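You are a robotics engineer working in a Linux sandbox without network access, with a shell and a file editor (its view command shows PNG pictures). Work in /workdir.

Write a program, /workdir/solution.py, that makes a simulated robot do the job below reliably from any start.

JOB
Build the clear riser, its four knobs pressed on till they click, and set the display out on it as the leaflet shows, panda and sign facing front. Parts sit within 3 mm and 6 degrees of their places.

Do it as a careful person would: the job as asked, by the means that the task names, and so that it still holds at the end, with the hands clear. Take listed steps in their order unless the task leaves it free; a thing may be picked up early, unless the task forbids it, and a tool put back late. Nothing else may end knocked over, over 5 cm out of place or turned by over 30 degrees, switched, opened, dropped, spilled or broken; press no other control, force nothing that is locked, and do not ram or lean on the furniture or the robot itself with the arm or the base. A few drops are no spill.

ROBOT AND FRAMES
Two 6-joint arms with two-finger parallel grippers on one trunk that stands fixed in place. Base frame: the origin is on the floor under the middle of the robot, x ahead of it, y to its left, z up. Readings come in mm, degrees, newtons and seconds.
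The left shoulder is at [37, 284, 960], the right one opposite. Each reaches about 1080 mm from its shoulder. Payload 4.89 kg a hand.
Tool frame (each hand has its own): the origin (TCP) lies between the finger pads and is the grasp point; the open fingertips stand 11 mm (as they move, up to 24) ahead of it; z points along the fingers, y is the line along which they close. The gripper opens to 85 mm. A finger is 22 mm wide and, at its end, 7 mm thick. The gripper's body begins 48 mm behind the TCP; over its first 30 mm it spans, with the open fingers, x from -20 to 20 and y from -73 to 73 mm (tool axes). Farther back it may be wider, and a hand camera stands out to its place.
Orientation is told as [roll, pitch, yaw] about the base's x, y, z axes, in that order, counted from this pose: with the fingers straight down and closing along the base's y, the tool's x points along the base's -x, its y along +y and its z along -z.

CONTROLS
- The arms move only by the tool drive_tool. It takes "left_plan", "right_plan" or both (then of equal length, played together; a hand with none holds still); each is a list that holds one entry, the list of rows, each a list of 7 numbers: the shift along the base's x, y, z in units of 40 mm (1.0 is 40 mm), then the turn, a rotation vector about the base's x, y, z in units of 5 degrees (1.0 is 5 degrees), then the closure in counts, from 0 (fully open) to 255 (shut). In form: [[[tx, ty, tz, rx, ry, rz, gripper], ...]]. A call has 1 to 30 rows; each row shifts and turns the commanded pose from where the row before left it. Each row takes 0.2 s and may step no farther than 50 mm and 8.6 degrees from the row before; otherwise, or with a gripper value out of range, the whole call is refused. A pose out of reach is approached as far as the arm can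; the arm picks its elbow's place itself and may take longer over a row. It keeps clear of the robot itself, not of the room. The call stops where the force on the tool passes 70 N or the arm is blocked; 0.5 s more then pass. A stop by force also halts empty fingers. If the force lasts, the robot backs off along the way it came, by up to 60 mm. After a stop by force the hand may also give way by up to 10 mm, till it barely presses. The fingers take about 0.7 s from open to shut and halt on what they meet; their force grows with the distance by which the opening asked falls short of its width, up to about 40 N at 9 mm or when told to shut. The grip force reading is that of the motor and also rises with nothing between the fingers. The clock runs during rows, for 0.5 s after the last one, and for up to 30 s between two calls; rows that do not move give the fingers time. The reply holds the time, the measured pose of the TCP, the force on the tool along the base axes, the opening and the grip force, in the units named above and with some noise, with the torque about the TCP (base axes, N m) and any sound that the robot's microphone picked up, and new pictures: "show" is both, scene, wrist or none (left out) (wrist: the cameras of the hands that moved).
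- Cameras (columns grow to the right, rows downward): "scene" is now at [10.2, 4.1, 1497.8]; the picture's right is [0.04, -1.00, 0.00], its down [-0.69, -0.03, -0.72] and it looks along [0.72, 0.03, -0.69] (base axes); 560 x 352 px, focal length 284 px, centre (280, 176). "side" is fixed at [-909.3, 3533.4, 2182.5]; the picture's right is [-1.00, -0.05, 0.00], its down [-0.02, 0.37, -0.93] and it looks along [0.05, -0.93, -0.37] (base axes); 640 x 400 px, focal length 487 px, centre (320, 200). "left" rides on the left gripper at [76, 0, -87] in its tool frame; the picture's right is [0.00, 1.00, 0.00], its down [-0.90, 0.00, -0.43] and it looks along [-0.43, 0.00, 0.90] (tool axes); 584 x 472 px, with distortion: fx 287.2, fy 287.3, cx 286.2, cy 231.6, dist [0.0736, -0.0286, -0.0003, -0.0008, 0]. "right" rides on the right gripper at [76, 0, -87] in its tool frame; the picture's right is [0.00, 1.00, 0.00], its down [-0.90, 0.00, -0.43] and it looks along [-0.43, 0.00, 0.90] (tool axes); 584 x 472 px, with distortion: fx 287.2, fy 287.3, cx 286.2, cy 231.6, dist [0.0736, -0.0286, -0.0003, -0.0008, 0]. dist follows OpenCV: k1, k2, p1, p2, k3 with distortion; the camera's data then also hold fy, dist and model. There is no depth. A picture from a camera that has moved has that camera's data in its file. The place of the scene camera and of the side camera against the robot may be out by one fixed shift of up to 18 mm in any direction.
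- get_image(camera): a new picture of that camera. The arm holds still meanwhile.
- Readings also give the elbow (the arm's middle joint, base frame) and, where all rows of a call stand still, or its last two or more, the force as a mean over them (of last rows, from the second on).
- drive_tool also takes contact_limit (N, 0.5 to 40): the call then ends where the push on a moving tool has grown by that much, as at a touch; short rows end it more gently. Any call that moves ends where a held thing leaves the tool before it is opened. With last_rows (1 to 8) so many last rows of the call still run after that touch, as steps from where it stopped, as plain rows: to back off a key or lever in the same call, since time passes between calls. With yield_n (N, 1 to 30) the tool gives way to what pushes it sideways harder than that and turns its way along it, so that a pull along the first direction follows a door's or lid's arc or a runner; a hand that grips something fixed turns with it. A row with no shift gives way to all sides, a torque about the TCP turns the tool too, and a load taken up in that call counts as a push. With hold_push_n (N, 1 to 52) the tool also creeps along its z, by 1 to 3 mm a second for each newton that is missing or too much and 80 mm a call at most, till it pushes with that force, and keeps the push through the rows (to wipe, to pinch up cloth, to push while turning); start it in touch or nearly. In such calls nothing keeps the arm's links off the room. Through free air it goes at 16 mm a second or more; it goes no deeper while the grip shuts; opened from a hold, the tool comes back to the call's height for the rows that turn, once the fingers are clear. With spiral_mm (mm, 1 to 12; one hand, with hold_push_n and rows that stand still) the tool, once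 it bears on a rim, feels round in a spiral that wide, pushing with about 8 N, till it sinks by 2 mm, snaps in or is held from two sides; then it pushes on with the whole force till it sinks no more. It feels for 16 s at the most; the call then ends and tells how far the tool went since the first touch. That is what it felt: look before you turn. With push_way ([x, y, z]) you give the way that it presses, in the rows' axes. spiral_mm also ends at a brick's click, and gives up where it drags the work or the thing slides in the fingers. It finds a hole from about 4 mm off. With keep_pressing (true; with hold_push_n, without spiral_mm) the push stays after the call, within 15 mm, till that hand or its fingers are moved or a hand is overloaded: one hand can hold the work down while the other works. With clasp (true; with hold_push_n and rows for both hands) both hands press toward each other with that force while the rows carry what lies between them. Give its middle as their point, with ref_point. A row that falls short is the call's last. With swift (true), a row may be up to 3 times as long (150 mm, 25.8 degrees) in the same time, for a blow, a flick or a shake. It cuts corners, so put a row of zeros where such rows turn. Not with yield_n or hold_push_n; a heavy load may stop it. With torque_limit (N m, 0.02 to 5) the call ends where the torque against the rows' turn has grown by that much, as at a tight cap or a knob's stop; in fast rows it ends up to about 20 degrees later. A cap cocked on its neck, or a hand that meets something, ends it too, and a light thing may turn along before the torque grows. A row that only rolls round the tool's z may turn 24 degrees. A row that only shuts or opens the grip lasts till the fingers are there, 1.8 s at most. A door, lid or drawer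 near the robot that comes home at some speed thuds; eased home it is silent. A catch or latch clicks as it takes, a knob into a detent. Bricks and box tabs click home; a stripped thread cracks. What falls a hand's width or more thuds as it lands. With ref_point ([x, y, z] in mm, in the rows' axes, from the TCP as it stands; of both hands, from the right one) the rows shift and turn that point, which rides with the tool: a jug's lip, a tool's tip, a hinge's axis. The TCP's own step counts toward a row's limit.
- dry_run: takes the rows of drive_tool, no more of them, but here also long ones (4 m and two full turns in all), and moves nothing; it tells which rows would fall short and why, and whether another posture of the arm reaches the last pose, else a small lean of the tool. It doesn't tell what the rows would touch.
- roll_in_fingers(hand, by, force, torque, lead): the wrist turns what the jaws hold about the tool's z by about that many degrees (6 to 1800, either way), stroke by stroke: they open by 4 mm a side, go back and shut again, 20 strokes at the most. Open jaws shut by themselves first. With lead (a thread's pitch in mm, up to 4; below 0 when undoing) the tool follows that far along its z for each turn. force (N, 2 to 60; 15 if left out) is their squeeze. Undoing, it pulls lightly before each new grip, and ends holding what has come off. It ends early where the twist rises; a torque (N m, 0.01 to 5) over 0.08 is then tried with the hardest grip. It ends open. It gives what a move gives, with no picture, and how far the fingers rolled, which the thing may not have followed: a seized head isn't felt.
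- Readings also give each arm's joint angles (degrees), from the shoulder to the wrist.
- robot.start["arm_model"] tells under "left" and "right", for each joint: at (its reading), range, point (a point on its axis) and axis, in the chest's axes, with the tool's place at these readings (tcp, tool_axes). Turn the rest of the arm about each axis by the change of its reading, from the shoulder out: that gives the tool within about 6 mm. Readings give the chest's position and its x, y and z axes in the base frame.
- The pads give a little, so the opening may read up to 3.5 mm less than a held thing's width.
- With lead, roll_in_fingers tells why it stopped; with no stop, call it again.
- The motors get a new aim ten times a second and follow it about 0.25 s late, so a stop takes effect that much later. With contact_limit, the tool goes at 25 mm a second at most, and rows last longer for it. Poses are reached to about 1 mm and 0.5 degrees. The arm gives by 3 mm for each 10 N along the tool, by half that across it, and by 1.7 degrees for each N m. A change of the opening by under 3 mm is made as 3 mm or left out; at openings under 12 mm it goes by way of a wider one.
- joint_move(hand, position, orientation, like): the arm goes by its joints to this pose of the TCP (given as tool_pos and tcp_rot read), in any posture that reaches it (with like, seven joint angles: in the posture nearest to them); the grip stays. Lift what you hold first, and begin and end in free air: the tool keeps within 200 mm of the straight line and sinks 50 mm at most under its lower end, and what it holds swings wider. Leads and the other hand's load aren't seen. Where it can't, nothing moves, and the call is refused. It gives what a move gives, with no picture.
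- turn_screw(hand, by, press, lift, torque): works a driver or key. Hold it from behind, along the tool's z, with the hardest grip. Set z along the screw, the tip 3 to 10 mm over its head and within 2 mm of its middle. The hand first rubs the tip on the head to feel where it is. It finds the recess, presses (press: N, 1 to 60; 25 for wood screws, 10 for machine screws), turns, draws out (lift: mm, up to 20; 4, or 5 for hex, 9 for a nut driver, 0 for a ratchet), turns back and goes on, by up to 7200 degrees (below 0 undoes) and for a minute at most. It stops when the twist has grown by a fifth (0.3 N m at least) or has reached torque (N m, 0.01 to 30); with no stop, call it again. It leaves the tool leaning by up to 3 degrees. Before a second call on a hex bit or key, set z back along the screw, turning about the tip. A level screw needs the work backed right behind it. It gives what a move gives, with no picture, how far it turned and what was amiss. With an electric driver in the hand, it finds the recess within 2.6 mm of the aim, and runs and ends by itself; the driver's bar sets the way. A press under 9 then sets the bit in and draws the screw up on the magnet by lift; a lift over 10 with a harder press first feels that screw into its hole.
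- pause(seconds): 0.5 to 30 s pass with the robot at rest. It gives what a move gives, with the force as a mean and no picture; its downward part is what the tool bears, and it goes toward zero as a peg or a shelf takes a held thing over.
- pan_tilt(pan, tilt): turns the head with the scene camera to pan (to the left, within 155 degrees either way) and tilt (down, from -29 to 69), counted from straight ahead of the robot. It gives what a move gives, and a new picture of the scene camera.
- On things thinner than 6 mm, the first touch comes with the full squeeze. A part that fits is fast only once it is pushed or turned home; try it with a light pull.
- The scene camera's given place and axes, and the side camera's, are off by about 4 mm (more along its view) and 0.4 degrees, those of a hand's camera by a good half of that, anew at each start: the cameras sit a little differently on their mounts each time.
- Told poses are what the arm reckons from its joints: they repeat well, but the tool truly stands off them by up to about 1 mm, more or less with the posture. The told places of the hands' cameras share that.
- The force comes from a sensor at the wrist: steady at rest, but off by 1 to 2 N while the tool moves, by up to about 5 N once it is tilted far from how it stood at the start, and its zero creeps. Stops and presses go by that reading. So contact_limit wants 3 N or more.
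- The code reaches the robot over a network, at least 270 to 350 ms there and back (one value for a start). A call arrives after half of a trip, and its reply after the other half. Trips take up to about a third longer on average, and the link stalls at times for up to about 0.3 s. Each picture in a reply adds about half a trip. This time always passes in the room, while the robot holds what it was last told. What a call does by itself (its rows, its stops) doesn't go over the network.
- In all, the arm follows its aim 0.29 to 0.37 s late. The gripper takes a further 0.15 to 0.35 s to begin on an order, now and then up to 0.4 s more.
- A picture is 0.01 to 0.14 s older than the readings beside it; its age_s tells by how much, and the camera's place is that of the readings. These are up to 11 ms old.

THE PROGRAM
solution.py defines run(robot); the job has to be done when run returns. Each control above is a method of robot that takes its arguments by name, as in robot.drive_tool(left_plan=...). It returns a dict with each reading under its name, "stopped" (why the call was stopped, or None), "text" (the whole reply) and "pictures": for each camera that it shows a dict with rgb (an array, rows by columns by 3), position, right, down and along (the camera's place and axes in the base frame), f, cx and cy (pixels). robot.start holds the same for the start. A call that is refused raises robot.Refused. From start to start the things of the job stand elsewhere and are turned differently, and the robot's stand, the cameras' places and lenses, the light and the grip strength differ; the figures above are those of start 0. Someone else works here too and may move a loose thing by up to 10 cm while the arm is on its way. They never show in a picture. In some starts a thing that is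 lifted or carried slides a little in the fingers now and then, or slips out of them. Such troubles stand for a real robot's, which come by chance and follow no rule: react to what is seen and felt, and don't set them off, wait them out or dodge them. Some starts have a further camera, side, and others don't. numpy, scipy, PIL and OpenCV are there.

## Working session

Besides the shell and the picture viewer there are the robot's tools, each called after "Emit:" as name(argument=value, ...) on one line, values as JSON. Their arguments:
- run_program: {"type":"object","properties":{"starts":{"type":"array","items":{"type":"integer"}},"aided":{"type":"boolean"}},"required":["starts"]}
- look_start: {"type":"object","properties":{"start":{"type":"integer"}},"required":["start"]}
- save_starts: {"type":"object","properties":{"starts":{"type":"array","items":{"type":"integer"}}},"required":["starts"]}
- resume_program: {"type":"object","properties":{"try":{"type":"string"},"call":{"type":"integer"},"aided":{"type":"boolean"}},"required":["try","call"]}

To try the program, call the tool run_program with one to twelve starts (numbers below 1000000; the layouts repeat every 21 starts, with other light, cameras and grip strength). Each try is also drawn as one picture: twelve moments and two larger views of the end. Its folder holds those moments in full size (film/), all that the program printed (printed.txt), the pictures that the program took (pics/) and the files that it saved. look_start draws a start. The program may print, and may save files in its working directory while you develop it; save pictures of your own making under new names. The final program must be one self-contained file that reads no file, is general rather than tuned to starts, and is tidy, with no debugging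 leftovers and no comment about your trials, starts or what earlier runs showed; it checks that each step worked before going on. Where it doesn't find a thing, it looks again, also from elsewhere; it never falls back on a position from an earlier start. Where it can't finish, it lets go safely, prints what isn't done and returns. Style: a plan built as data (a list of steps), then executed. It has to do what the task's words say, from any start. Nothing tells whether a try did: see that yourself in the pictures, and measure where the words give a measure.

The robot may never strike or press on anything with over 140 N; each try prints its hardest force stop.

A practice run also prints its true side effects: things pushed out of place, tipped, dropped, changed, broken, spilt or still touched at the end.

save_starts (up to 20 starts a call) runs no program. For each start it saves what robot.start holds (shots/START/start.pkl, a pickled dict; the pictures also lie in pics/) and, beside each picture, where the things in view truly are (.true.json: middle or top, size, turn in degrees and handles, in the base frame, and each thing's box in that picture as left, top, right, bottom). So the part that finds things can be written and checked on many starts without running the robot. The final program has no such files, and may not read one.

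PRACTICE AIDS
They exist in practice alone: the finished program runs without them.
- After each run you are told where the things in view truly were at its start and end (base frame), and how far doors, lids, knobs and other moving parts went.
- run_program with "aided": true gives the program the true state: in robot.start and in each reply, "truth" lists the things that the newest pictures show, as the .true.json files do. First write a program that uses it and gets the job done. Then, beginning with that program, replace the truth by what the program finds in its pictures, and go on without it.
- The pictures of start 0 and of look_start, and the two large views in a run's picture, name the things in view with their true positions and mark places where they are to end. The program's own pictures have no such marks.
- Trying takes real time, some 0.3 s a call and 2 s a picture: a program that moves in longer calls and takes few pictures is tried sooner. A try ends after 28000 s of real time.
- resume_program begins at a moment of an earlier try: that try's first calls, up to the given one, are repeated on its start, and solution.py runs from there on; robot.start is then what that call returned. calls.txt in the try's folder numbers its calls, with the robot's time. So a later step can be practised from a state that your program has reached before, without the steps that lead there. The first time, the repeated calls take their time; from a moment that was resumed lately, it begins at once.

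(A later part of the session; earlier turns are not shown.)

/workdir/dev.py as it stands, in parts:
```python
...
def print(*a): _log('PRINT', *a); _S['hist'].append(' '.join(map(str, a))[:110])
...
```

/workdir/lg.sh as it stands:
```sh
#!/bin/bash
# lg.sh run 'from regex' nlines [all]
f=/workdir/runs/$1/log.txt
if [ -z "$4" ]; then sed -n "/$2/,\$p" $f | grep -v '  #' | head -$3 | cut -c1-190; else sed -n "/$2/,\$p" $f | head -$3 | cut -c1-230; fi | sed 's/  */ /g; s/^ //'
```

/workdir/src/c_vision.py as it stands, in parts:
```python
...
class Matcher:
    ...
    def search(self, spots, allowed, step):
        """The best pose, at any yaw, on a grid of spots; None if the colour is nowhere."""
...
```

```bash
cd /workdir && ./lg.sh 023_start19 'FUMBLE knob row' 400 | grep -E "identify|plan|PRINT|FUMBLE|STEP" | head -32 | cut -c1-175; ./lg.sh 023_start27 'FUMBLE knob row' 400 | grep -E "identify|plan|PRINT|FUMBLE|STEP|confirm truffle" | head -34 | cut -c1-175
```

```text
1035.6 FUMBLE knob row 1 [832.7 283.4 833.3]
1037.7 PRINT set knob 1 on its post: the knob slipped out of the fingers; trying again
1087.3 identify knob True upside down [804.4 307.4 758. ] 180.0 err [-0.6 0.4 0. ] yaw 0.0 tilt 180.0/180 1.9s
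1087.3 plan knob upside down [804.4 307.4 758. ] -> [880. 318.9 750. ] L c13.7 w20 o35 | lean 45 roll -2 spare 327 | lean 45 roll 69 spare 101 0.3s
1087.3 plan knob upside down [804.4 307.4 758. ] -> [871. 310. 750.] L c13.4 w20 o35 | lean 55 roll 31 spare 41 | lean 35 roll -2 spare 235 0.2s
1087.3 plan knob upside down [804.4 307.4 758. ] -> [800. 298.9 750. ] L c13.7 w20 o35 | lean 45 roll -2 spare 327 | lean 45 roll 69 spare 184 0.3s
1087.3 plan knob upside down [804.4 307.4 758. ] -> [791. 290. 750.] L c13.2 w20 o35 | lean 50 roll 34 spare 56 | lean 40 roll -0 spare 321 0.3s
1087.3 plan knob upside down [804.4 307.4 758. ] -> [670. 308.9 750. ] L c13.6 w20 o35 | lean 45 roll -2 spare 327 | lean 45 roll 64 spare 313 0.4s
1159.1 identify knob True lying 0 [666.6 309.9 750. ] -92.2 err [-0.8 -0.1 0. ] yaw -0.0 tilt 90.0/90 2.1s
1159.1 plan knob upright [817.9 343.6 740. ] -> [874.1 216. 851.4] L c0.5 w20 o35 | lean 0 roll -4 spare 165 | lean 0 roll -9 spare 71 0.5s
1179.1 FUMBLE knob row 11 [873.5 216.1 890.7]
1181.3 PRINT set knob 1 on its post: the knob slipped out of the fingers; trying again
1258.8 identify knob False lying 0 [1121.5 94.5 750. ] 78.0 no truth 0.4s
1326.1 identify knob False lying 0 [1064. 65.8 750. ] 109.0 no truth 0.4s
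1351.7 identify knob False lying 0 [1088.3 65.5 750. ] 46.9 no truth 0.3s
1377.0 identify knob False lying 0 [1048.9 33.2 750. ] 102.9 no truth 0.4s
1461.7 identify knob True upright [861.9 241.2 760. ] 0.0 no truth 2.0s
1461.7 plan knob upright [861.9 241.2 760. ] -> [874. 216. 851.4] L c18.0 w20 o35 | lean 55 roll 69 spare 121 | lean 55 roll 73 spare 110 0.3s
1472.1 PRINT set knob 1 on its post: the knob is not where it was; trying again
1511.1 identify knob True upright [862. 241.3 760. ] 0.0 no truth 2.5s
1511.1 plan knob upright [862. 241.3 760. ] -> [874. 216. 851.4] L c18.0 w20 o35 | lean 55 roll 69 spare 121 | lean 55 roll 73 spare 110 0.5s
1522.1 PRINT set knob 1 on its post: the knob is not where it was; trying again
1560.7 identify knob True upright [861.8 241.2 760. ] 0.0 no truth 2.1s
1560.7 plan knob upright [861.8 241.2 760. ] -> [874. 216. 851.4] L c18.0 w20 o35 | lean 55 roll 69 spare 121 | lean 55 roll 73 spare 110 0.4s
1625.8 PRINT set knob 1 on its post: the knob does not go down into its place; trying again
1673.9 PRINT set knob 1 on its post: the knob does not go down into its place; trying again
1690.0 PRINT set knob 1 on its post: the knob is not where it was put; trying again
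1742.0 identify knob True lying 0 [858.2 299.4 750. ] -58.9 no truth 1.9s
1742.0 plan knob lying 0 [858.2 299.4 750. ] -> [860. 328.9 750. ] L c1.4 w18 o33 | lean 15 roll 27 spare 53 | lean 0 roll -2 spare 115 0.3s
1742.0 plan knob lying 0 [858.2 299.4 750. ] -> [851. 320. 750.] L c2.9 w20 o35 | lean 15 roll -63 spare 154 | lean 15 roll -3 spare 183 0.3s
1742.0 plan knob lying 0 [858.2 299.4 750. ] -> [860. 311.1 750. ] L c4.8 w18 o33 | lean 15 roll -153 spare 55 | lean 0 roll -2 spare 123 0.3s
1814.2 identify knob True lying 0 [857. 311.2 750. ] 90.1 no truth 2.1s
1317.7 FUMBLE knob row 5 [876.4 201.8 865.3]
1319.9 PRINT set knob 1 on its post: the knob slipped out of the fingers; trying again
1370.7 identify knob True lying 0 [981. 153. 750.] 160.1 no truth 1.9s
1370.7 PRINT FAILED set knob 1 on its post Failure('there is no way to get at the knob')
1402.8 STEP set knob 2 on its post call 519
1402.8 PRINT FAILED set knob 2 on its post Failure('there is no way to get at the knob')
1402.8 STEP set knob 3 on its post call 519
1402.8 plan knob upright [861.6 274.8 740. ] -> [802.2 154.3 851.4] L c0.5 w20 o35 | lean 0 roll 1 spare 112 | lean 0 roll -5 spare 122 0.4s
1445.1 FUMBLE knob row 10 [802.3 154.6 875.9]
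1447.3 PRINT set knob 3 on its post: the knob slipped out of the fingers; trying again
1496.0 identify knob True lying 0 [832.6 210.9 750. ] 80.8 no truth 2.2s
1496.0 plan knob lying 0 [832.6 210.9 750. ] -> [830. 250. 740.] L c13.1 w20 o35 | lean 50 roll 62 spare 115 | lean 40 roll 3 spare 281 0.3s
1549.1 identify knob True upright [831.1 251.1 740. ] 0.0 no truth 2.3s
1549.1 plan knob upright [831.1 251.1 740. ] -> [802. 153.9 851.4] L c0.5 w20 o35 | lean 0 roll 3 spare 137 | lean 0 roll 10 spare 122 0.5s
1582.1 STEP set knob 4 on its post call 575
1582.1 PRINT FAILED set knob 4 on its post Failure('there is no way to get at the knob')
1611.5 STEP press knob 1 till it clicks call 576
1611.5 PRINT FAILED press knob 1 till it clicks KeyError(('knob', (-163, 73.5, 111.4)))
1611.5 STEP press knob 2 till it clicks call 576
1611.5 PRINT FAILED press knob 2 till it clicks KeyError(('knob', (163, 73.5, 111.4)))
1611.5 STEP press knob 3 till it clicks call 576
1631.7 STEP press knob 4 till it clicks call 585
1631.7 PRINT FAILED press knob 4 till it clicks KeyError(('knob', (163, -2.5, 111.4)))
1635.9 STEP measure the deck call 586
1643.6 STEP set the green tub on its mark call 590
1643.6 plan green tub upright [ 840.7 -501.9 740. ] -> [836.3 102.7 850. ] R c3.9 w46 o61 | lean 25 roll 60 spare 109 | lean 25 roll 111 spare 28 1.5s
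1669.2 PRINT set the green tub on its mark: the fingers did not close on the green tub as they should; trying again
1706.4 identify green tub True upright [ 840.9 -502.3 740. ] 95.1 err [-0.1 0.7 -0. ] yaw 0.1 tilt 0.0/0 0.8s
1706.4 plan green tub upright [ 840.9 -502.3 740. ] -> [836.3 102.7 850. ] R c4.3 w58 o73 | lean 15 roll -22 spare 212 | lean 15 roll 27 spare 32 0.5s
1745.2 STEP set the red tub on its mark call 626
1745.2 plan red tub upright [ 849.9 -405.4 740. ] -> [836.9 33.6 850. ] R c2.4 w46 o61 | lean 10 roll 34 spare 100 | lean 10 roll 109 spare 26 1.3s
1785.5 STEP set the dish on its mark call 640
1785.5 plan dish upright [ 957.6 -342.5 740. ] -> [ 837.2 -112.6 850. ] R c0.8 w56 o71 | lean 0 roll -64 spare 25 | lean 0 roll 12 spare 76 0.5s
1817.4 STEP set the panda on its mark call 652
```

```bash
cd /workdir && ./lg.sh 023_start27 'STEP lay truffle 1' 75 all | grep -vE "look p|examine|g 0 ->" | head -34 | cut -c1-200;  ./lg.sh 023_start27 'FUMBLE sign' 500 all | grep -E "identify|plan|PRINT|FUMBLE|STEP|TOUCH|confirm sign" | head -24 | cut -c1-200
```

```text
1857.2 STEP lay truffle 1 in the dish call 667
1857.2 plan truffle upright [ 731.2 -311.6 740. ] -> [ 808.3 -112.9 854. ] R c2.3 w21 o36 | lean 0 roll 13 spare 248 | lean 0 roll 12 spare 100 0.7s
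1863.6 #668 r 20 d [-106.9 -273.8 -177. ] g 146 -> [731.0, -311.3, 808.1] F [1.1, 0.8, -0.9] w 36.0 0.0 
1863.6 confirm truffle False n 24 share 0.32 like 0.00 [ 731.2 -311.6 740. ] 0.0 err [ -1.8 -42.6 -0.3] yaw -0.0 tilt 0.0/0
1866.9 #670 r 7 d [ 0. 0. 110.] g 146 -> [731.4, -310.9, 918.3] F [1.1, 1.0, -1.5] w 36.0 0.0 
1866.9 confirm truffle False n 21 share 0.45 like 0.00 [ 731.2 -311.6 740. ] 0.0 err [ -1.8 -42.6 -0.3] yaw -0.0 tilt 0.0/0
1866.9 PRINT lay truffle 1 in the dish: the truffle is not where it was; trying again
1879.6 discover truffle True lying 0 like 0.68 [ 723.1 -265.9 750.8] -21.5 err [-0.8 -0.5 0.8] yaw 0.0 tilt 90.0/0 0.6s
1902.7 identify truffle True upright [ 733. -268.6 740. ] 0.0 err [-0. 0.4 -0.3] yaw -0.0 tilt 0.0/0 3.9s
1902.7 plan truffle upright [ 733. -268.6 740. ] -> [ 808.3 -112.9 854. ] R c2.3 w21 o36 | lean 0 roll 16 spare 238 | lean 0 roll 12 spare 100 0.6s
1914.3 #686 r 24 d [-4.4 10. 0.6] g 146 -> [733.5, -268.0, 806.7] F [1.1, 0.8, -1.4] w 36.3 0.1 
1914.3 confirm truffle True n 52 share 0.68 like 0.66 [ 732.5 -268.8 740. ] 0.0 err [-0.5 0.2 -0.3] yaw -0.0 tilt 0.0/0
1916.3 #688 r 2 d [-1. -0.8 0. ] g 146 -> [732.5, -269.2, 806.8] F [1.6, 0.9, -1.2] w 36.3 0.0 
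1918.7 #689 r 9 d [ -0. 0.4 -39.5] g 146 {'contact_limit': 6} -> [732.6, -268.9, 781.0] F [1.2, 0.9, 0.2] w 36.3 0.1 stopped in row 8: TOUCH
1918.7 PRINT lay truffle 1 in the dish: the fingers met something above the truffle; trying again
1921.6 #690 r 8 d [ 0. 0. 129.] g 146 -> [732.3, -268.9, 909.9] F [1.1, 0.8, -1.2] w 36.3 0.0 
1933.8 discover truffle True lying 0 like 0.68 [ 723.2 -269.4 750.8] 5.0 err [-0.2 0.4 0.8] yaw 0.0 tilt 90.0/0 0.5s
1956.9 identify truffle True upright [ 733. -268.6 740. ] 0.0 err [ 0. 0.4 -0.3] yaw -0.0 tilt 0.0/0 4.0s
1956.9 plan truffle upright [ 733. -268.6 740. ] -> [ 808.3 -112.9 854. ] R c2.3 w21 o36 | lean 0 roll 16 spare 238 | lean 0 roll 12 spare 100 0.7s
1967.9 #705 r 24 d [-3.9 9.2 1.3] g 146 -> [733.2, -267.9, 807.2] F [1.1, 0.8, -1.1] w 36.0 0.0 
1967.9 confirm truffle True n 50 share 0.66 like 0.65 [ 732.8 -269.1 740. ] 0.0 err [-0.2 -0.1 -0.3] yaw -0.0 tilt 0.0/0
1970.0 #707 r 2 d [-0.4 -1.2 0. ] g 146 -> [733.1, -269.7, 807.4] F [1.3, 0.8, -1.0] w 36.0 0.1 
1972.5 #708 r 10 d [ -0.3 0.6 -40.1] g 146 {'contact_limit': 6} -> [733.0, -268.5, 780.9] F [1.6, 0.9, 0.1] w 36.0 0.0 stopped in row 8: TOUCH
1972.5 PRINT lay truffle 1 in the dish: the fingers met something above the truffle; trying again
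1975.3 #709 r 8 d [ 0. 0. 129.1] g 146 -> [732.6, -268.5, 909.8] F [1.0, 0.8, -1.9] w 36.0 0.1 
1987.5 discover truffle True lying 0 like 0.68 [ 723.3 -268.7 750.8] -4.0 err [-0.1 -0.4 0.8] yaw -0.0 tilt 90.0/0 0.5s
2010.7 identify truffle True upright [ 733.1 -268.6 740. ] 0.0 err [ 0.1 0.4 -0.3] yaw -0.0 tilt 0.0/0 4.0s
2010.7 plan truffle upright [ 733.1 -268.6 740. ] -> [ 808.3 -112.9 854. ] R c4.0 w21 o36 | lean 15 roll 15 spare 175 | lean 15 roll 11 spare 33 0.6s
2022.3 #724 r 24 d [-2.6 9.3 36.7] g 146 -> [735.4, -268.4, 843.2] F [1.1, 1.2, -1.4] w 36.0 0.1 
374.8 FUMBLE sign row 4 [ 712.7 -341.2 797.1]
377.0 PRINT stand the sign in its slot: the sign slipped out of the fingers; trying again
388.7 confirm sign True n 93 share 0.78 like 0.91 [ 701.3 -420.9 746. ] -87.6 no truth
388.7 plan sign upright [ 701.7 -419.5 746. ] -> [ 745.1 -118.6 760. ] R c1.0 w4 o19 | lean 0 roll 76 spare 285 | lean 0 roll 103 spare 175 0.4s
415.2 #170 r 22 d [ 0.3 -0.8 -52.9] g 255 {'contact_limit': 4} -> [745.7, -119.5, 849.7] F [0.1, -0.2, -0.1] w 4.3 34.9 stopped in row 3: TOUCH
423.5 #175 r 30 d [ -0.2 0. -46.7] g 255 {'contact_limit': 4} -> [751.0, -119.0, 857.4] F [0.5, -0.1, 1.0] w 4.3 34.9 stopped in row 5: TOUCH
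430.4 #178 r 15 d [ 0.3 0.6 -20. ] g 255 {'contact_limit': 4} -> [744.8, -119.2, 847.2] F [0.0, 0.1, 1.2] w 4.3 35.1 stopped in row 15: TOUCH
439.4 confirm sign False n 18 share 0.35 like 0.09 [ 745.1 -119. 760. ] -90.0 err [ 5.1 32. 16. ] yaw 7.0 tilt 0.0/90
439.4 PRINT stand the sign in its slot: the sign is not where it was put; trying again
451.9 confirm sign False n 26 share 0.20 like -0.27 [ 745. -119.2 760. ] -89.8 err [ 5. 31.8 16. ] yaw 7.2 tilt 0.0/90
489.1 identify sign False lying 270 [ 703. -154.6 762. ] -97.2 err [ -7.2 -7.3 -12. ] yaw -0.2 tilt 90.0/90 2.3s
516.6 identify sign False lying 270 [ 703.2 -154.2 762. ] -97.3 err [ -7.1 -7. -12. ] yaw -0.3 tilt 90.0/90 2.3s
544.2 identify sign False lying 270 [ 703.2 -154.6 762. ] -97.0 err [ -7. -7.2 -12. ] yaw -0.0 tilt 90.0/90 2.2s
597.7 identify sign False lying 270 [ 703.3 -154.4 762. ] -97.7 err [ -6.9 -7.4 -12. ] yaw -0.7 tilt 90.0/90 2.3s
625.6 identify sign False lying 270 [ 703.9 -153.9 762. ] -97.4 err [ -6.3 -6.7 -12. ] yaw -0.4 tilt 90.0/90 2.2s
653.7 identify sign True lying 270 [ 707.5 -151.3 768.3] -96.1 err [-2.7 -3.5 -5.9] yaw 0.9 tilt 90.5/90 2.3s
653.7 plan sign lying 270 [ 707.5 -151.3 768.3] -> [ 650. -270. 742.] R c5.9 w60 o75 | lean 36 roll -58 spare 114 | lean 35 roll -1 spare 168 0.3s
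661.6 confirm sign True n 83 share 0.69 like 0.98 [ 710.8 -146.6 768.2] -97.3 err [ 0.6 0.6 -6. ] yaw -0.3 tilt 90.5/90
708.1 identify sign True lying 270 [ 649.4 -269.4 742. ] -179.6 err [0.6 0.6 0. ] yaw 0.4 tilt 90.0/90 2.0s
708.1 plan sign lying 270 [ 649.4 -269.4 742. ] -> [ 745. -119.2 760. ] R c18.8 w80 o85 | lean 50 roll 61 spare 330 | lean 40 roll 13 spare 313 0.4s
720.4 confirm sign True n 85 share 0.57 like 0.87 [ 648.9 -268.7 742. ] -179.6 err [0.1 1.3 0. ] yaw 0.4 tilt 90.0/90
725.0 #282 r 7 d [ 0.1 0.3 -27.7] g 0 {'contact_limit': 6} -> [649.5, -301.1, 760.9] F [0.9, -0.3, 1.9] w 84.9 0.2 stopped in row 7: TOUCH
725.0 PRINT stand the sign in its slot: the fingers met something above the sign; trying again
762.3 identify sign True lying 270 [ 649.3 -269.5 742. ] -179.7 err [0.5 0.5 0. ] yaw 0.3 tilt 90.0/90 2.0s
```

```bash
cd /workdir && ./lg.sh 023_start27 'STEP stand the sign' 48 all | cut -c1-170; grep -n "look p" runs/023_start27/log.txt | awk '$1+0>0' | grep -E " (1914.3|1863.6|720.4) " 
```

```text
351.7 STEP stand the sign in its slot call 148
351.7 plan sign upright [ 701.7 -419.4 746. ] -> [ 745.1 -118.6 760. ] R c1.0 w4 o19 | lean 0 roll 75 spare 285 | lean 0 roll 103 spare 175 0.3s
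358.1 #149 l 22 d [-170.7 691.2 150. ] g 189 -> [630.0, 520.7, 1060.1] F [0.0, -0.1, -0.6] w 22.3 0.1 
363.4 #150 r 16 d [ 71.4 101. -204.7] g 198 -> [702.0, -418.8, 855.0] F [-0.3, -0.3, 0.1] w 18.9 0.1 
363.4 look p041_take_r 
363.4 confirm sign in holder True n 268 share 0.63 like 0.88 [ 702. -418.3 740. ] 92.6 no truth
365.5 #152 r 2 d [-0. 0.5 0. ] g 198 -> [701.9, -418.8, 855.1] F [-0.3, -0.2, 0.5] w 18.9 0.2 
369.6 #153 r 15 d [ 0.1 0.5 -66.7] g 198 {'contact_limit': 6} -> [701.5, -418.3, 787.9] F [0.1, 0.0, 0.7] w 18.9 0.1 
371.8 #154 r 4 d [0. 0. 0.] g 255 -> [701.5, -418.3, 788.0] F [0.2, 0.1, 0.9] w 4.0 34.4 
374.8 #155 r 9 d [11.2 76.9 51.1] g 255 -> [712.6, -341.2, 839.1] F [0.0, -0.2, 0.0] w 12.1 0.2 
374.8 FUMBLE sign row 4 [ 712.7 -341.2 797.1]
377.0 #156 r 4 d [0. 0. 0.] g 255 -> [712.5, -341.2, 839.0] F [0.1, -0.3, 0.2] w 0.0 31.3 
377.0 PRINT stand the sign in its slot: the sign slipped out of the fingers; trying again
379.3 #157 r 6 d [ 0. 0. 71.] g 255 -> [712.3, -341.2, 910.0] F [-0.1, 0.0, 0.1] w 0.0 31.1 
383.4 #158 r 10 d [-38.3 -43.8 -35.4] g 0 -> [673.9, -384.8, 874.7] F [0.3, 0.0, 0.1] w 85.2 0.0 
383.4 look p042_search_r 
388.7 #160 r 18 d [ 0.1 -66.8 -0.1] g 0 -> [674.7, -452.6, 874.4] F [0.6, 0.3, 0.7] w 85.2 0.1 
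388.7 look p043_search_r 
388.7 confirm holder True n 338 share 0.78 like 0.58 [ 701.7 -419.5 740. ] 92.3 no truth
388.7 confirm sign True n 93 share 0.78 like 0.91 [ 701.3 -420.9 746. ] -87.6 no truth
388.7 plan sign upright [ 701.7 -419.5 746. ] -> [ 745.1 -118.6 760. ] R c1.0 w4 o19 | lean 0 roll 76 spare 285 | lean 0 roll 103 spare 175 0.4s
397.0 #162 r 24 d [ 27. 33.1 -18.8] g 198 -> [700.2, -418.4, 856.4] F [0.4, -0.3, 0.1] w 19.2 0.0 
397.0 look p044_take_r 
397.0 confirm holder True n 232 share 0.71 like 0.94 [ 702. -418.4 740. ] 92.5 no truth
399.1 #164 r 2 d [ 1.8 -0. 0. ] g 198 -> [702.3, -418.5, 856.5] F [0.2, 0.0, 0.3] w 19.2 0.1 
403.1 #165 r 15 d [ -0.3 0.1 -68.1] g 198 {'contact_limit': 6} -> [702.4, -418.8, 787.7] F [0.2, 0.1, 0.6] w 19.2 0.1 
405.6 #166 r 4 d [0. 0. 0.] g 255 -> [702.4, -418.8, 787.7] F [0.2, 0.1, 0.7] w 4.0 34.5 
411.7 #167 r 25 d [ 42.7 299.8 64.9] g 255 -> [744.4, -118.6, 852.6] F [-1.1, -0.6, 0.5] w 4.3 34.8 
411.7 look p045_set_down_r held err [ 5.4 27.8 42.9] yaw 0.8 tilt 0.0/12
411.7 confirm plinth True n 287 share 0.69 like 0.59 [805. -9. 740.] -90.0 err [-0.1 0. 0. ] yaw 0.0 tilt 0.0/0
413.7 #169 r 2 d [ 0.7 -0.8 0. ] g 255 -> [744.8, -118.6, 852.6] F [-1.5, -0.1, 0.3] w 4.3 34.6 
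415.2 #170 r 22 d [ 0.3 -0.8 -52.9] g 255 {'contact_limit': 4} -> [745.7, -119.5, 849.7] F [0.1, -0.2, -0.1] w 4.3 34.9 stopped in row 3: TOUCH
417.3 #171 r 5 d [0. 0. 0.] g 255 {'hold_push_n': 8} -> [746.2, -118.8, 847.0] F [0.4, 1.7, 5.6] w 4.3 35.3 
418.8 #172 r 2 d [0. 0. 0.9] g 255 -> [745.7, -118.9, 846.8] F [-0.1, 0.7, 4.4] w 4.3 34.8 
420.2 #173 r 2 d [ 0. 0. 18.] g 255 -> [745.4, -119.2, 863.2] F [0.3, 0.5, -0.3] w 4.3 35.4 
421.6 #174 r 2 d [ 5.7 -0.2 0. ] g 255 -> [751.3, -119.4, 862.8] F [0.4, 0.2, -0.2] w 4.3 35.0 
423.5 #175 r 30 d [ -0.2 0. -46.7] g 255 {'contact_limit': 4} -> [751.0, -119.0, 857.4] F [0.5, -0.1, 1.0] w 4.3 34.9 stopped in row 5: TOUCH
424.9 #176 r 2 d [0. 0. 6.] g 255 -> [751.2, -119.1, 863.5] F [0.5, -0.2, -0.3] w 4.3 35.1 
426.3 #177 r 2 d [-6.1 -0.3 0. ] g 255 -> [744.8, -120.0, 863.4] F [0.4, 0.1, 0.1] w 4.3 35.1 
430.4 #178 r 15 d [ 0.3 0.6 -20. ] g 255 {'contact_limit': 4} -> [744.8, -119.2, 847.2] F [0.0, 0.1, 1.2] w 4.3 35.1 stopped in row 15: TOUCH
432.6 #179 r 4 d [0. 0. 0.] g 221 -> [744.8, -119.2, 847.2] F [0.4, 0.3, 0.5] w 10.8 0.1 
434.6 #180 r 4 d [ 0. 0. 22.3] g 221 -> [745.1, -118.9, 869.3] F [0.5, 0.1, 0.0] w 10.8 0.1 
439.4 #181 r 18 d [-34.1 -0.1 -2.3] g 221 -> [711.6, -119.4, 867.9] F [0.3, 0.0, 0.4] w 10.8 0.0 
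439.4 look p046_check_r 
439.4 confirm sign False n 18 share 0.35 like 0.09 [ 745.1 -119. 760. ] -90.0 err [ 5.1 32. 16. ] yaw 7.0 tilt 0.0/90
439.4 PRINT stand the sign in its slot: the sign is not where it was put; trying again
442.2 #183 r 5 d [ 0. 0. 42.1] g 221 -> [711.1, -119.3, 909.3] F [0.6, 0.1, 0.3] w 10.8 0.0 
446.5 #184 r 12 d [ 6.1 33.6 -20.7] g 0 -> [718.1, -85.6, 889.0] F [-0.2, -0.3, 0.2] w 85.2 0.1 
444: 720.4   look p087_take_r 
```

```bash
cd /workdir && cat sh.py; grep -E "^ *(1914.3|1863.6) +look" runs/023_start27/log.txt; ls runs/023_start27 | grep take | tr '\n' ' ' | cut -c1-700
```

```text
from tv import *
a=sys.argv[1:]; marks='-n' not in a; a=[x for x in a if x!='-n']
S=shots(a[0],*map(int,a[1:])); sheet(S,min(len(S),3 if len(S)!=4 else 2),marks=marks)
1863.6   look p210_take_r 
1914.3   look p219_take_r 
p023_take_l.pkl p025_take_l.pkl p029_take_l.pkl p032_take_l.pkl p035_take_l.pkl p038_take_l.pkl p041_take_r.pkl p044_take_r.pkl p082_take_r.pkl p087_take_r.pkl p095_take_r.pkl p103_take_r.pkl p111_take_r.pkl p119_take_r.pkl p127_take_r.pkl p130_take_l.pkl p138_take_l.pkl p143_take_l.pkl p146_take_l.pkl p149_take_l.pkl p154_take_r.pkl p158_take_l.pkl p168_take_l.pkl p178_take_l.pkl p183_take_l.pkl p189_take_r.pkl p197_take_r.pkl p200_take_r.pkl p203_take_r.pkl p206_take_r.pkl p210_take_r.pkl p211_take_r.pkl p219_take_r.pkl p227_take_r.pkl p235_take_r.pkl p243_take_r.pkl p251_take_r.pkl p259_take_r.pkl p267_take_r.pkl p275_take_r.pkl p283_take_r.pkl p291_take_r.pkl p299_take_r.pkl p307_take_r.
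```

```bash
cd /workdir && python sh.py 023_start27 42 43 44 87 211 219
```

```text
(no output)
```

View /workdir/v/a.png

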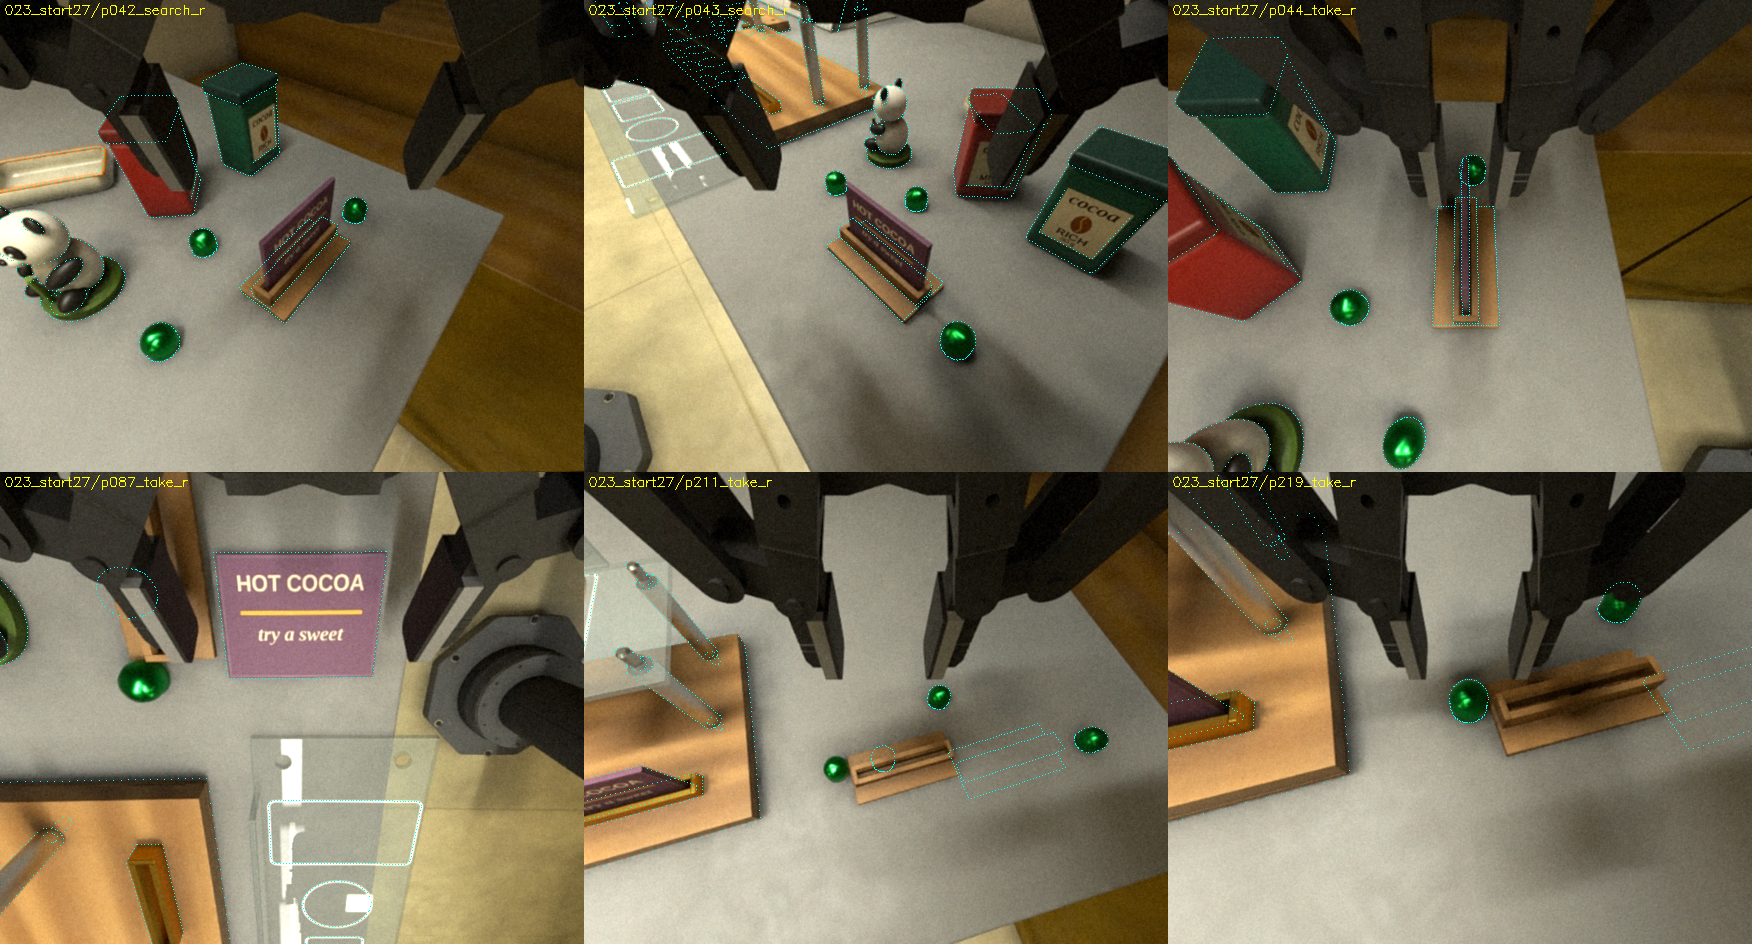

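```bash
cd /workdir && cat > t26.py <<'E'
import glob,re
out=[]
for d in sorted(glob.glob('runs/01[3-9]_start*')+glob.glob('runs/02*_start*')):
    try: L=open(d+'/log.txt').read().split('\n')
    except: continue
    ev=[]; kind=''; fum=-99; lift=None
    for i,l in enumerate(L):
        m=re.search(r' plan (.*?) (upright|lying|upside|on its)',l)
        if m: kind=m[1].split()[-1]; up=m[2]=='upright'
        if 'FUMBLE' in l: fum=i
        m=re.search(r'held err \[(.*?)\] .*tilt [\d.]+/(\d+)',l)
        if m and 'set_down' in l and up:
            e=[float(x) for x in m[1].split()]
            if 1.5<e[2]<70 and abs(e[0])+abs(e[1])<45: ev.append(f'{kind}{e[2]:.0f}'+(f't{m[2]}' if int(m[2])>3 else ''))
        if 'slipped out' in l and i-fum>4: ev.append(kind+'OUT')
    if ev: print(d[5:].replace('_start','s'),' '.join(dict.fromkeys(ev)))
E
python t26.py
```

```text
Traceback (most recent call last):
  File "/workdir/t26.py", line 12, in <module>
    if m and 'set_down' in l and up:
                                 ^^
NameError: name 'up' is not defined
```

```bash
cd /workdir && sed -i "s/lift=None/up=True/" t26.py && python t26.py
```

```text
013s0 4
013s3 OUT
013s5 OUT
014s6 truffleOUT
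015s1 signOUT sign36 tin20
015s3 tubOUT
017s1 post18 tinOUT deck11 knobOUT
017s14 post2 tin19
017s18 post56 tinOUT
017s21 post9 sign5 knobOUT
017s4 signOUT
021s13 plinthOUT
021s6 post4
022s0 postOUT
022s7 postOUT
023s11 post50t10 post11t8 post9t14 post8t14
023s19 knobOUT tub6
023s27 sign43t12
023s8 knobOUT
```

```bash
cd /workdir && cp -r src src_023 && cat src/c_vision.py
```

```text
# -------------------------------------------------------------------------------------- vision

# Ranges of hue, saturation and value, in a picture balanced so that the table is (1, 1, 1).
COLOURS = {
    "table": ((-60, 300), (0, 0.14), (0.4, 1.7)),
    "wood": ((22, 37), (0.33, 0.8), (0.25, 1.9)),
    "yellow": ((38, 58), (0.4, 1), (0.5, 9)),
    "orange": ((9, 27), (0.55, 1), (0.5, 9)),
    "blue": ((205, 238), (0.28, 1), (0.25, 9)),
    "green": ((140, 200), (0.14, 1), (0.08, 0.9)),
    "red": ((-14, 12), (0.4, 1), (0.15, 1.4)),
    "foil": ((105, 153), (0.55, 1), (0.1, 9)),
    "lawn": ((58, 110), (0.3, 1), (0.12, 1.3)),
    "purple": ((-75, 20), (0.13, 0.6), (0.15, 1.1)),
    "brass": ((34, 60), (0.45, 1), (0.15, 9)),
    "rim": ((18, 42), (0.25, 1), (0.5, 9)),
    "paper": ((25, 70), (0.055, 0.32), (0.5, 9)),
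    "label": ((25, 60), (0.15, 0.62), (0.4, 9)),
    "glare": ((-60, 300), (0, 0.2), (1.5, 9)),
    "black": ((-60, 300), (0, 1), (0, 0.4)),
    "gleam": ((-60, 300), (0, 0.4), (0.8, 9)),
    "line": ((-60, 300), (0, 0.5), (0.5, 9)),
}
BITS = {name: 1 << i for i, name in enumerate(COLOURS)}
HIDDEN = 1 << len(COLOURS)


def bits_of(part):
    return sum(BITS[name] for name in part.colour.split())


def square(size):
    return np.ones((size, size), np.uint8)


def backdrop(image, size):
    """The image without its bright streaks and specks that are narrower than so many pixels."""
    return cv2.morphologyEx(image, cv2.MORPH_OPEN, square(size))


@dataclass
class Lens:
    """Corrections to a hand camera: shift (3), turn (3), focal length in percent; table colour."""
    error: np.ndarray = field(default_factory=lambda: np.zeros(7))
    grey: np.ndarray = None


class View:
    """One picture of a hand camera, with the pose of the tool that took it."""

    def __init__(self, picture, lens, tool, opening):
        self.picture, self.lens, self.tool, self.opening = picture, lens, tool, opening
        self.rgb = cv2.GaussianBlur(picture["rgb"].astype(np.float32), (0, 0), 0.7)
        self.size = np.array(self.rgb.shape[1::-1])
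        left, _, right = np.linalg.svd([picture[axis] for axis in ("right", "down", "along")])
        self.told = frame(picture["position"], (left @ right).T)
        self.correct()

    def correct(self):
        self.camera = nudged(self.told, self.lens.error[:6])
        self.eye = place_of(self.camera)

    def project(self, points):
        """Pixel positions of points; those behind the camera land far outside the picture."""
        picture, local = self.picture, (points - self.eye) @ self.camera[:3, :3]
        x, y = (local[..., i] / np.maximum(local[..., 2], 1) for i in (0, 1))
        k1, k2, p1, p2, k3 = picture["dist"]
        r = np.minimum(x * x + y * y, 2)
        gain, zoom = 1 + r * (k1 + r * (k2 + r * k3)), 1 + self.lens.error[6] / 100
        u = (x * gain + 2 * p1 * x * y + p2 * (r + 2 * x * x)) * picture["f"] * zoom
        v = (y * gain + 2 * p2 * x * y + p1 * (r + 2 * y * y)) * picture["fy"] * zoom
        return np.stack([u + picture["cx"] - 0.5, v + picture["cy"] - 0.5], -1)

    def lookup(self, image, pixels):
        """The nearest pixels' values; what lies outside gets the value of the border."""
        index = np.clip(pixels + 0.5, 0, self.size - 1).astype(np.int32)
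        return image[index[..., 1], index[..., 0]]

    def cover(self, mask, pose, part):
        points = apply(pose, part.points)
        points = points[(points - self.eye) @ self.camera[:3, 2] > 10]
        if len(points):
            corners = self.project(points).round().astype(np.int32)
            cv2.fillConvexPoly(mask, cv2.convexHull(corners), 1)

    @cached_property
    def own_hand(self):
        mask = np.zeros(self.rgb.shape[:2], np.uint8)
        mask[[0, -1]] = mask[:, [0, -1]] = 1
        for part in finger_parts(self.opening) + [PALM]:
            self.cover(mask, self.tool, part)
        return mask

    def hidden(self, others=(), thing=None):
        """The pixels that show the hand, or other things that may hide the thing or pass for it."""
        mask = self.own_hand.copy()
        for other in others:
            hides = {"solid": True, "print": True, "line": other.rides_on(thing),
                     "support": thing and thing.shape.radius > 90 and not thing.rides_on(other)}
            for part in other.shape.parts:
                if hides.get(part.role):
                    self.cover(mask, other.pose, part)
        return cv2.dilate(mask, square(5)) > 0

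    @cached_property
    def colours(self):
        """For each pixel, the bits of all the colours that it might be."""
        balanced = (self.rgb / self.lens.grey).astype(np.float32)
        hue, saturation, value = cv2.split(cv2.cvtColor(balanced, cv2.COLOR_RGB2HSV))
        grey = balanced.mean(-1)
        also = {"line": grey > 1.1 * backdrop(grey, 7) + 0.02,
                "gleam": grey > 1.3 * backdrop(grey, 13),
                "rim": saturation > backdrop(saturation, 13) + 0.17}
        bits = np.zeros(hue.shape, np.int32)
        for name, (hues, saturations, values) in COLOURS.items():
            match = ((hue - hues[0]) % 360 <= hues[1] - hues[0]) & also.get(name, True)
            match &= (saturation >= saturations[0]) & (saturation <= saturations[1])
            match &= (value >= values[0]) & (value <= values[1])
            if name in also:
                match = cv2.dilate(match.astype(np.uint8), square(9 if name == "gleam" else 3)) > 0
            bits[match] |= BITS[name]
        return bits


def table_grid(spacing):
    """Points on the part of the table plane that the arms reach."""
    x, y = np.meshgrid(np.arange(520, 1160, spacing), np.arange(-700, 780, spacing), indexing="ij")
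    return np.stack([x, y, np.full(x.shape, TABLE)], -1)


def balance(views):
    """The colour of the table, which fills most of these views of one camera."""
    points = table_grid(10)[10:-12, 30:-30].reshape(-1, 3)
    seen = np.vstack([view.lookup(view.rgb, pixels)[~view.lookup(view.hidden(), pixels)]
                      for view in views for pixels in [view.project(points)]])
    grey = np.median(seen[seen.min(1) > 0.7 * seen.max(1)], axis=0)
    for _ in range(3):
        grey = np.median(seen[(seen / grey).min(1) > 0.88 * (seen / grey).max(1)], axis=0)
    return grey


def table_outline(views):
    """The four corners of the stretch of table top that the views show."""
    points = table_grid(3)
    votes = sum(np.where(view.lookup(view.colours, pixels) & BITS["table"], 1, -1)
                * ~view.lookup(view.hidden(), pixels)
                for view in views for pixels in [view.project(points)])
    bare = backdrop((votes > 0).astype(np.uint8), 7)
    _, labels, stats, _ = cv2.connectedComponentsWithStats(bare)
    top = points[labels == 1 + stats[1:, cv2.CC_STAT_AREA].argmax()]
    return cv2.boxPoints(cv2.minAreaRect(top[:, :2].astype(np.float32)))


def sky():
    """Directions spread evenly over the upper half of a sphere."""
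    height, angle = (np.arange(130) + 0.5) / 130, np.arange(130) * np.pi * (3 - 5 ** 0.5)
    return np.c_[np.c_[np.cos(angle), np.sin(angle)] * np.sqrt(1 - height ** 2)[:, None], height]


SKY = sky()


@cache
def template(shape, rest):
    """The shape resting on level ground: its pose, sample points on its surface and on rings
    around it, their colours, which are on the surface, and their weights from each direction."""
    pose = shape.resting(rest)
    points, normals, bits = shape.samples
    body = apply(pose, shape.points)
    corners = body[ConvexHull(body[:, :2]).vertices] * (1, 1, 0)
    ring = trace(corners, length(corners - np.roll(corners, 1, 0)).sum() / 40)
    outward = np.cross(np.roll(ring, -1, 0) - np.roll(ring, 1, 0), Z)
    ring += outward / length(outward)[:, None] * (5 + shape.radius / 25)
    ring = np.vstack([ring, ring + min(body[:, 2].max(), 90) * Z]) if shape.solids else ring[:0]
    ways = SKY @ pose[:3, :3]
    weights, ring_weights = (ways @ normals.T).clip(min=0), np.ones((len(ways), len(ring)))
    for part in shape.solids:
        weights *= ~part.crossed(points, ways[:, None], 0, 1e3)
        ring_weights *= ~part.crossed(apply(inverse(pose), ring), ways[:, None], -1e3, 1e3)
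    return (pose, np.vstack([apply(pose, points), ring]),
            np.r_[bits, np.full(len(ring), bits_of(shape.parts[0]))],
            np.arange(len(points) + len(ring)) < len(points), np.c_[weights, ring_weights])


class Matcher:
    """Tells how well the colours in some views agree with a shape at rest on given spots.

    The surface has to show its colours, and the rings around it other ones."""

    def __init__(self, thing, views, others, rest):
        self.shape, self.views = thing.shape, views
        self.rest, *self.samples, self.weights = template(thing.shape, rest)
        self.images = [np.where(view.hidden(others, thing), HIDDEN, view.colours) for view in views]

    def tally(self, poses, stride=1):
        """Summed over the views: how much is in sight and how much of that disagrees,
        each for the surface and for the rings."""
        points, bits, surface = (column[::stride] for column in self.samples)
        world = apply(poses, points).astype(np.float32)
        middle = apply(poses, [points.mean(0)])[..., 0, :]
        groups = np.c_[surface, ~surface] / len(points)
        sight, wrong = np.zeros((2,) + poses.shape[:-2] + (2,))
        for view, image in zip(self.views, self.images):
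            way = np.einsum("...i,...ij->...j", view.eye - middle, poses[..., :3, :3])
            found = view.lookup(image, view.project(world))
            weight = self.weights[:, ::stride][(way @ SKY.T).argmax(-1)] * (found != HIDDEN)
            sight += weight @ groups
            wrong += (weight * ((found & bits > 0) != surface)) @ groups
        return sight, wrong

    def score(self, poses, stride=1):
        sight, wrong = self.tally(poses, stride)
        return 0.6 * sight[..., 0] - wrong[..., 0] - wrong[..., 1]

    def likeness(self, pose, least=0.01):
        """The share of the surface that agrees, less what the rings speak against it;
        0 if too little is in sight."""
        sight, wrong = self.tally(pose)
        return 1 - (wrong[0] + wrong[1]) / sight[0] if sight[0] > least else 0

    def climb(self, pose, step, turn):
        """The best pose nearby on the same level."""
        while step > 0.4:
            dx, dy, yaw = grid([0, -step, step], [0, -step, step], np.unique([0, -turn, turn]))
            poses = np.vstack([pose[None], pose @ level(dx, dy, 0, yaw)])
            best = self.score(poses).round(9).argmax()
            pose = poses[best]
            if best == 0:
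                step, turn = step / 2, turn / 2
        return pose

    def search(self, spots, allowed, step):
        """The best pose, at any yaw, on a grid of spots; None if the colour is nowhere."""
        main = self.shape.parts[0]
        height = apply(self.rest, main.points)[:, 2].mean()
        hits = sum(view.lookup(image, view.project(spots + height * Z)) & bits_of(main) > 0
                   for view, image in zip(self.views, self.images))
        hits = cv2.GaussianBlur(hits * allowed * 1.0, (0, 0), self.shape.radius / step / 2.5)
        spots = spots[allowed & (hits > 0.15 * hits.max())]
        spots = spots[np.argsort(-hits[allowed & (hits > 0.15 * hits.max())])[:1200]]
        if len(spots) == 0:
            return None
        repeat = self.shape.repeat if abs(self.rest[2, 2]) > 0.99 else 360
        turn = min(np.degrees(step / self.shape.radius) * 1.5, 20) if repeat > 15 else 0
        poses = frame(spots)[:, None] @ about(Z, np.arange(0, repeat, turn or repeat))
        poses = poses.reshape(-1, 4, 4)
        for stride, keep in ((13, 4000), (3, 300), (1, 4)):
            scores = np.concatenate([self.score(poses[i:i + 5000], stride)
                                     for i in range(0, len(poses), 5000)])
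            poses = poses[np.argsort(-scores)[:keep]]
        return max((self.climb(pose, step / 2, turn / 2) for pose in poses), key=self.score)


def contour(view, things):
    """Points on the outlines of the things as the view sees them, the outlines' normals in the
    picture, and which of the points are on printed lines."""
    found = []
    for thing in things:
        eye = apply(inverse(thing.pose), [view.eye])[0]
        for part in thing.shape.parts:
            if part.role in ("clear", "floor"):
                continue
            first, second = part.silhouette(eye)
            ray = (first + second) / 2 - eye
            spans = view.picture["f"] * length(np.cross(second - first, ray)) / length(ray) ** 2
            edge, share = spread_over(spans, np.clip(spans.sum() / 150, 2.5, 8))
            way = (second - first)[edge]
            points = first[edge] + share * way
            found.append((apply(thing.pose, points),
                          apply(thing.pose, points + way / length(way)[:, None]),
                          np.full(len(points), part.role == "line")))
    points, onward, is_line = (np.concatenate(column) for column in zip(*found))
    seen = np.ones(len(points), bool)
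    for thing in things:
        local = apply(inverse(thing.pose), np.vstack([view.eye, points]))
        for solid in thing.shape.solids:
            seen &= ~solid.crossed(local[0], local[1:] - local[0], 0, 1)
    way = view.project(onward[seen]) - view.project(points[seen])
    return points[seen], way[:, ::-1] * (1, -1) / (length(way)[:, None] + 1e-9), is_line[seen]


def edges(view, things, hidden, reach):
    """Outline points of the things, the pixels of the edges found near them, and their normals."""
    points, across, is_line = contour(view, things)
    pixels = view.project(points)
    offsets = np.arange(-reach - 4, reach + 4.01, 0.25)
    probes = (pixels[:, None] + offsets[:, None] * across[:, None]).astype(np.float32)
    profile = cv2.remap(view.rgb, probes[..., 0], probes[..., 1], cv2.INTER_CUBIC)

    def at(shift):
        return profile[:, 16 + shift:len(offsets) - 16 + shift]

    ridge = np.minimum(length(at(0) - at(-14)), length(at(0) - at(14)))
    ridge *= at(0)[..., 0] > at(-14)[..., 0] / 2 + at(14)[..., 0] / 2
    strength = np.where(is_line[:, None], ridge, length(at(3) - at(-3)))
    sharp = np.where(is_line[:, None], length(2 * at(0) - at(-9) - at(9)), strength)
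    rows, last = np.arange(len(points)), strength.shape[1] - 3
    peak = (strength * (1 - 0.3 * (offsets[16:-16] / reach) ** 2)).argmax(1).clip(2, last)
    for _ in range(4):
        peak = (peak + np.argmax([sharp[rows, peak + i] for i in (-1, 0, 1)], 0) - 1).clip(2, last)
    low, middle, high = (sharp[rows, peak + i] for i in (-2, 0, 2))
    bend = np.minimum(low - 2 * middle + high, -1e-6)
    shift = offsets[16:-16][peak] + np.clip(0.25 * (low - high) / bend, -0.3, 0.3)
    found = pixels + shift[:, None] * across
    good = (strength[rows, peak] > 6) & (abs(shift) < reach - 0.6)
    good &= ~view.lookup(hidden, pixels) & ~view.lookup(hidden, found)
    return points[good], found[good], across[good]


def misfit(view, points, found, across):
    return ((view.project(points) - found) * across).sum(-1)


def refine(things, views, others, spread, reaches=(5, 3, 2, 2)):
    """Move the first thing, which bears the rest, so that all outlines meet the edges in the views.

    `spread` tells how far it may be off along and about the base's axes; 0 holds that motion
    fixed. Returns how many outline points then lie on an edge, and what share that is of those
    in sight."""
    spread = np.array(spread, float)
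    free = spread > 0
    masks = [view.hidden(others, things[0]) for view in views]
    start, middle = things[0].pose, things[0].centre

    def motion(values):
        change = np.zeros(6)
        change[free] = values * spread[free]
        return nudged(frame(), change, middle)

    values = np.zeros(free.sum())
    for reach in reaches:
        sightings = [edges(view, things, mask, reach) for view, mask in zip(views, masks)]
        undo = inverse(motion(values))

        def residuals(trial):
            moved = motion(trial) @ undo
            return np.concatenate([misfit(view, apply(moved, points), *rest)
                                   for view, (points, *rest) in zip(views, sightings)])

        values = least_squares(lambda trial: np.r_[residuals(trial), trial * reach / 4], values,
                               loss="cauchy", f_scale=reach / 4, max_nfev=12).x
        things[0].pose = motion(values) @ start
    agreeing = (abs(residuals(values)) < 0.8).sum()
    in_sight = sum((~view.lookup(mask, view.project(contour(view, things)[0]))).sum()
                   for view, mask in zip(views, masks))
    return agreeing, agreeing / max(in_sight, 1)


def refine_freely(thing, starts, views, others, least=0.5):
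    """Refine a thing in all six ways from several starts; it takes the best pose if that fits."""
    expected, fits = thing.pose, []
    for thing.pose in starts:
        fits.append((*refine([thing], views, others, [3, 3, 4, 3, 3, 3], (8, 5, 3, 2)), thing.pose))
    _, share, pose = max(fits, key=lambda fit: fit[0])
    thing.pose = pose if share > least else expected
    return share > least


def read_sign(sign, view):
    """Of the four poses in which the sign has the same outline, take the one that its lettering
    tells: the headline is at the top of its front, and its foot and its back are plain."""
    def lettered(low, high):
        x, z = grid(np.arange(-25, 25), np.arange(low, high))
        pixels = view.project(apply(sign.pose, np.c_[x, np.full(len(x), -2), z]))
        dark, light = np.percentile(view.lookup(view.rgb, pixels)[:, 1], (25, 92))
        return light > 1.5 * dark

    if apply(inverse(sign.pose), [view.eye])[0, 1] > 0:
        sign.pose = sign.pose @ about(Z, 180)
    if not lettered(44, 53):
        turn = (0, 180, 0) if lettered(30, 40) else (0, 0, 180)
        sign.pose = nudged(sign.pose, [0, 0, 0, *turn], sign.shape.middle)


def read_post(post, views, others):
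    """Fit a lying post by its gleam, for it mirrors the table and its outline hardly shows. Its
    peg is the end that gleams farther beyond the shoulder. Tells whether it is a post at all."""
    sights = [np.float32(~view.hidden(others, post)) for view in views]
    shades = [np.log(view.rgb.mean(-1) + 8) for view in views]
    gleams = [cv2.GaussianBlur((shade - backdrop(shade, 25) - 0.3) * sight, (0, 0), 2)
              for shade, sight in zip(shades, sights)]

    def seen(images, poses, points):
        pixels = [view.project(apply(poses, points)).T[::-1] for view in views]
        return np.array([map_coordinates(*pair, order=1).T for pair in zip(images, pixels)])

    def shine(poses, along=np.linspace(-53, 53, 23), most=np.inf):
        line = np.c_[np.where(abs(along) < 42, -3.7, -1.8), 0 * along, along]
        return seen(gleams, poses, line).clip(max=most).mean((0, 2))

    def steps(poses, radius, along):
        angles, out = np.radians(np.arange(-45, 46, 10)), 0.8 * np.sign(along) * Z
        arc = np.c_[-radius * np.cos(angles), radius * np.sin(angles), 0 * angles + along]
        fall = seen(shades, poses, arc - out) - seen(shades, poses, arc + out)
        return fall * seen(sights, poses, arc)

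    # These poses lie in the middle of its barrel, with z along it and -x upward.
    middle = frame(55.5 * Z)
    pose, propped = post.pose @ middle, True
    for count, step in ((7, 2), (2, 0.7)):
        span = np.arange(-count, count + 1) * step
        side, turn, up, tilt = grid(span, span, *[1.5 * span if propped else 0] * 2)
        poses = pose @ level(-up, side, 0) @ turned(np.c_[turn, tilt, 0 * up])
        best = (shine(poses) - 0.003 * (abs(up) + abs(tilt))).argmax()
        pose, propped = poses[best], up[best] or tilt[best]
    poses = pose @ level(0, 0, np.arange(-30, 30, 0.1))
    inside, beyond = np.r_[-54:-44, 45:55], np.r_[-63:-57, 58:64]
    best = (shine(poses, inside, 0.1) - shine(poses, beyond, 0.1)).argmax()
    poses = poses[max(best - 50, 0):best + 50]
    tips = sum(steps(poses, 3.6, end).clip(min=0).mean((0, 2)) for end in (-55.5, 55.5))
    shoulders = sum(abs(steps(poses, 7.5, end)).mean((0, 2)) for end in (-42.5, 42.5))
    shoulders *= abs(np.arange(len(poses)) - tips.argmax()) < 18
    pose = poses[shoulders.argmax()] @ about(X, 180 * (tips.argmax() < shoulders.argmax()))
    post.pose = pose @ inverse(middle)
    return min(tips.max(), shoulders.max()) > 0.12 and shine(pose[None])[0] > 0.1


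def calibrate(deck, views, others):
    """Fit the errors of one camera, and the deck's pose, to the deck's outlines in its views.
    Returns by how many pixels the outlines typically still miss."""
    start, lens = deck.pose, views[0].lens
    spread = np.array([30, 30, 10, 2, 2, 2, 0.3, 0.3, 0.3, 0.7])
    values = np.r_[0, 0, 0, lens.error] / spread

    def adopt(trial):
        (x, y, yaw), lens.error = np.split(trial * spread, [3])
        deck.pose = start @ level(x, y, 0, yaw)
        for view in views:
            view.correct()

    for reach in (9, 6, 4, 2.5, 2):
        sightings = [edges(view, [deck], view.hidden(others), reach) for view in views]
        undo = inverse(deck.pose)

        def residuals(trial):
            adopt(trial)
            return np.concatenate([misfit(view, apply(deck.pose @ undo, points), *rest)
                                   for view, (points, *rest) in zip(views, sightings)]
                                  + [trial * reach / 8] * 8)

        values = least_squares(residuals, values, loss="cauchy", f_scale=reach / 5, max_nfev=25).x
        adopt(values)
    return np.median(abs(residuals(values)))
```

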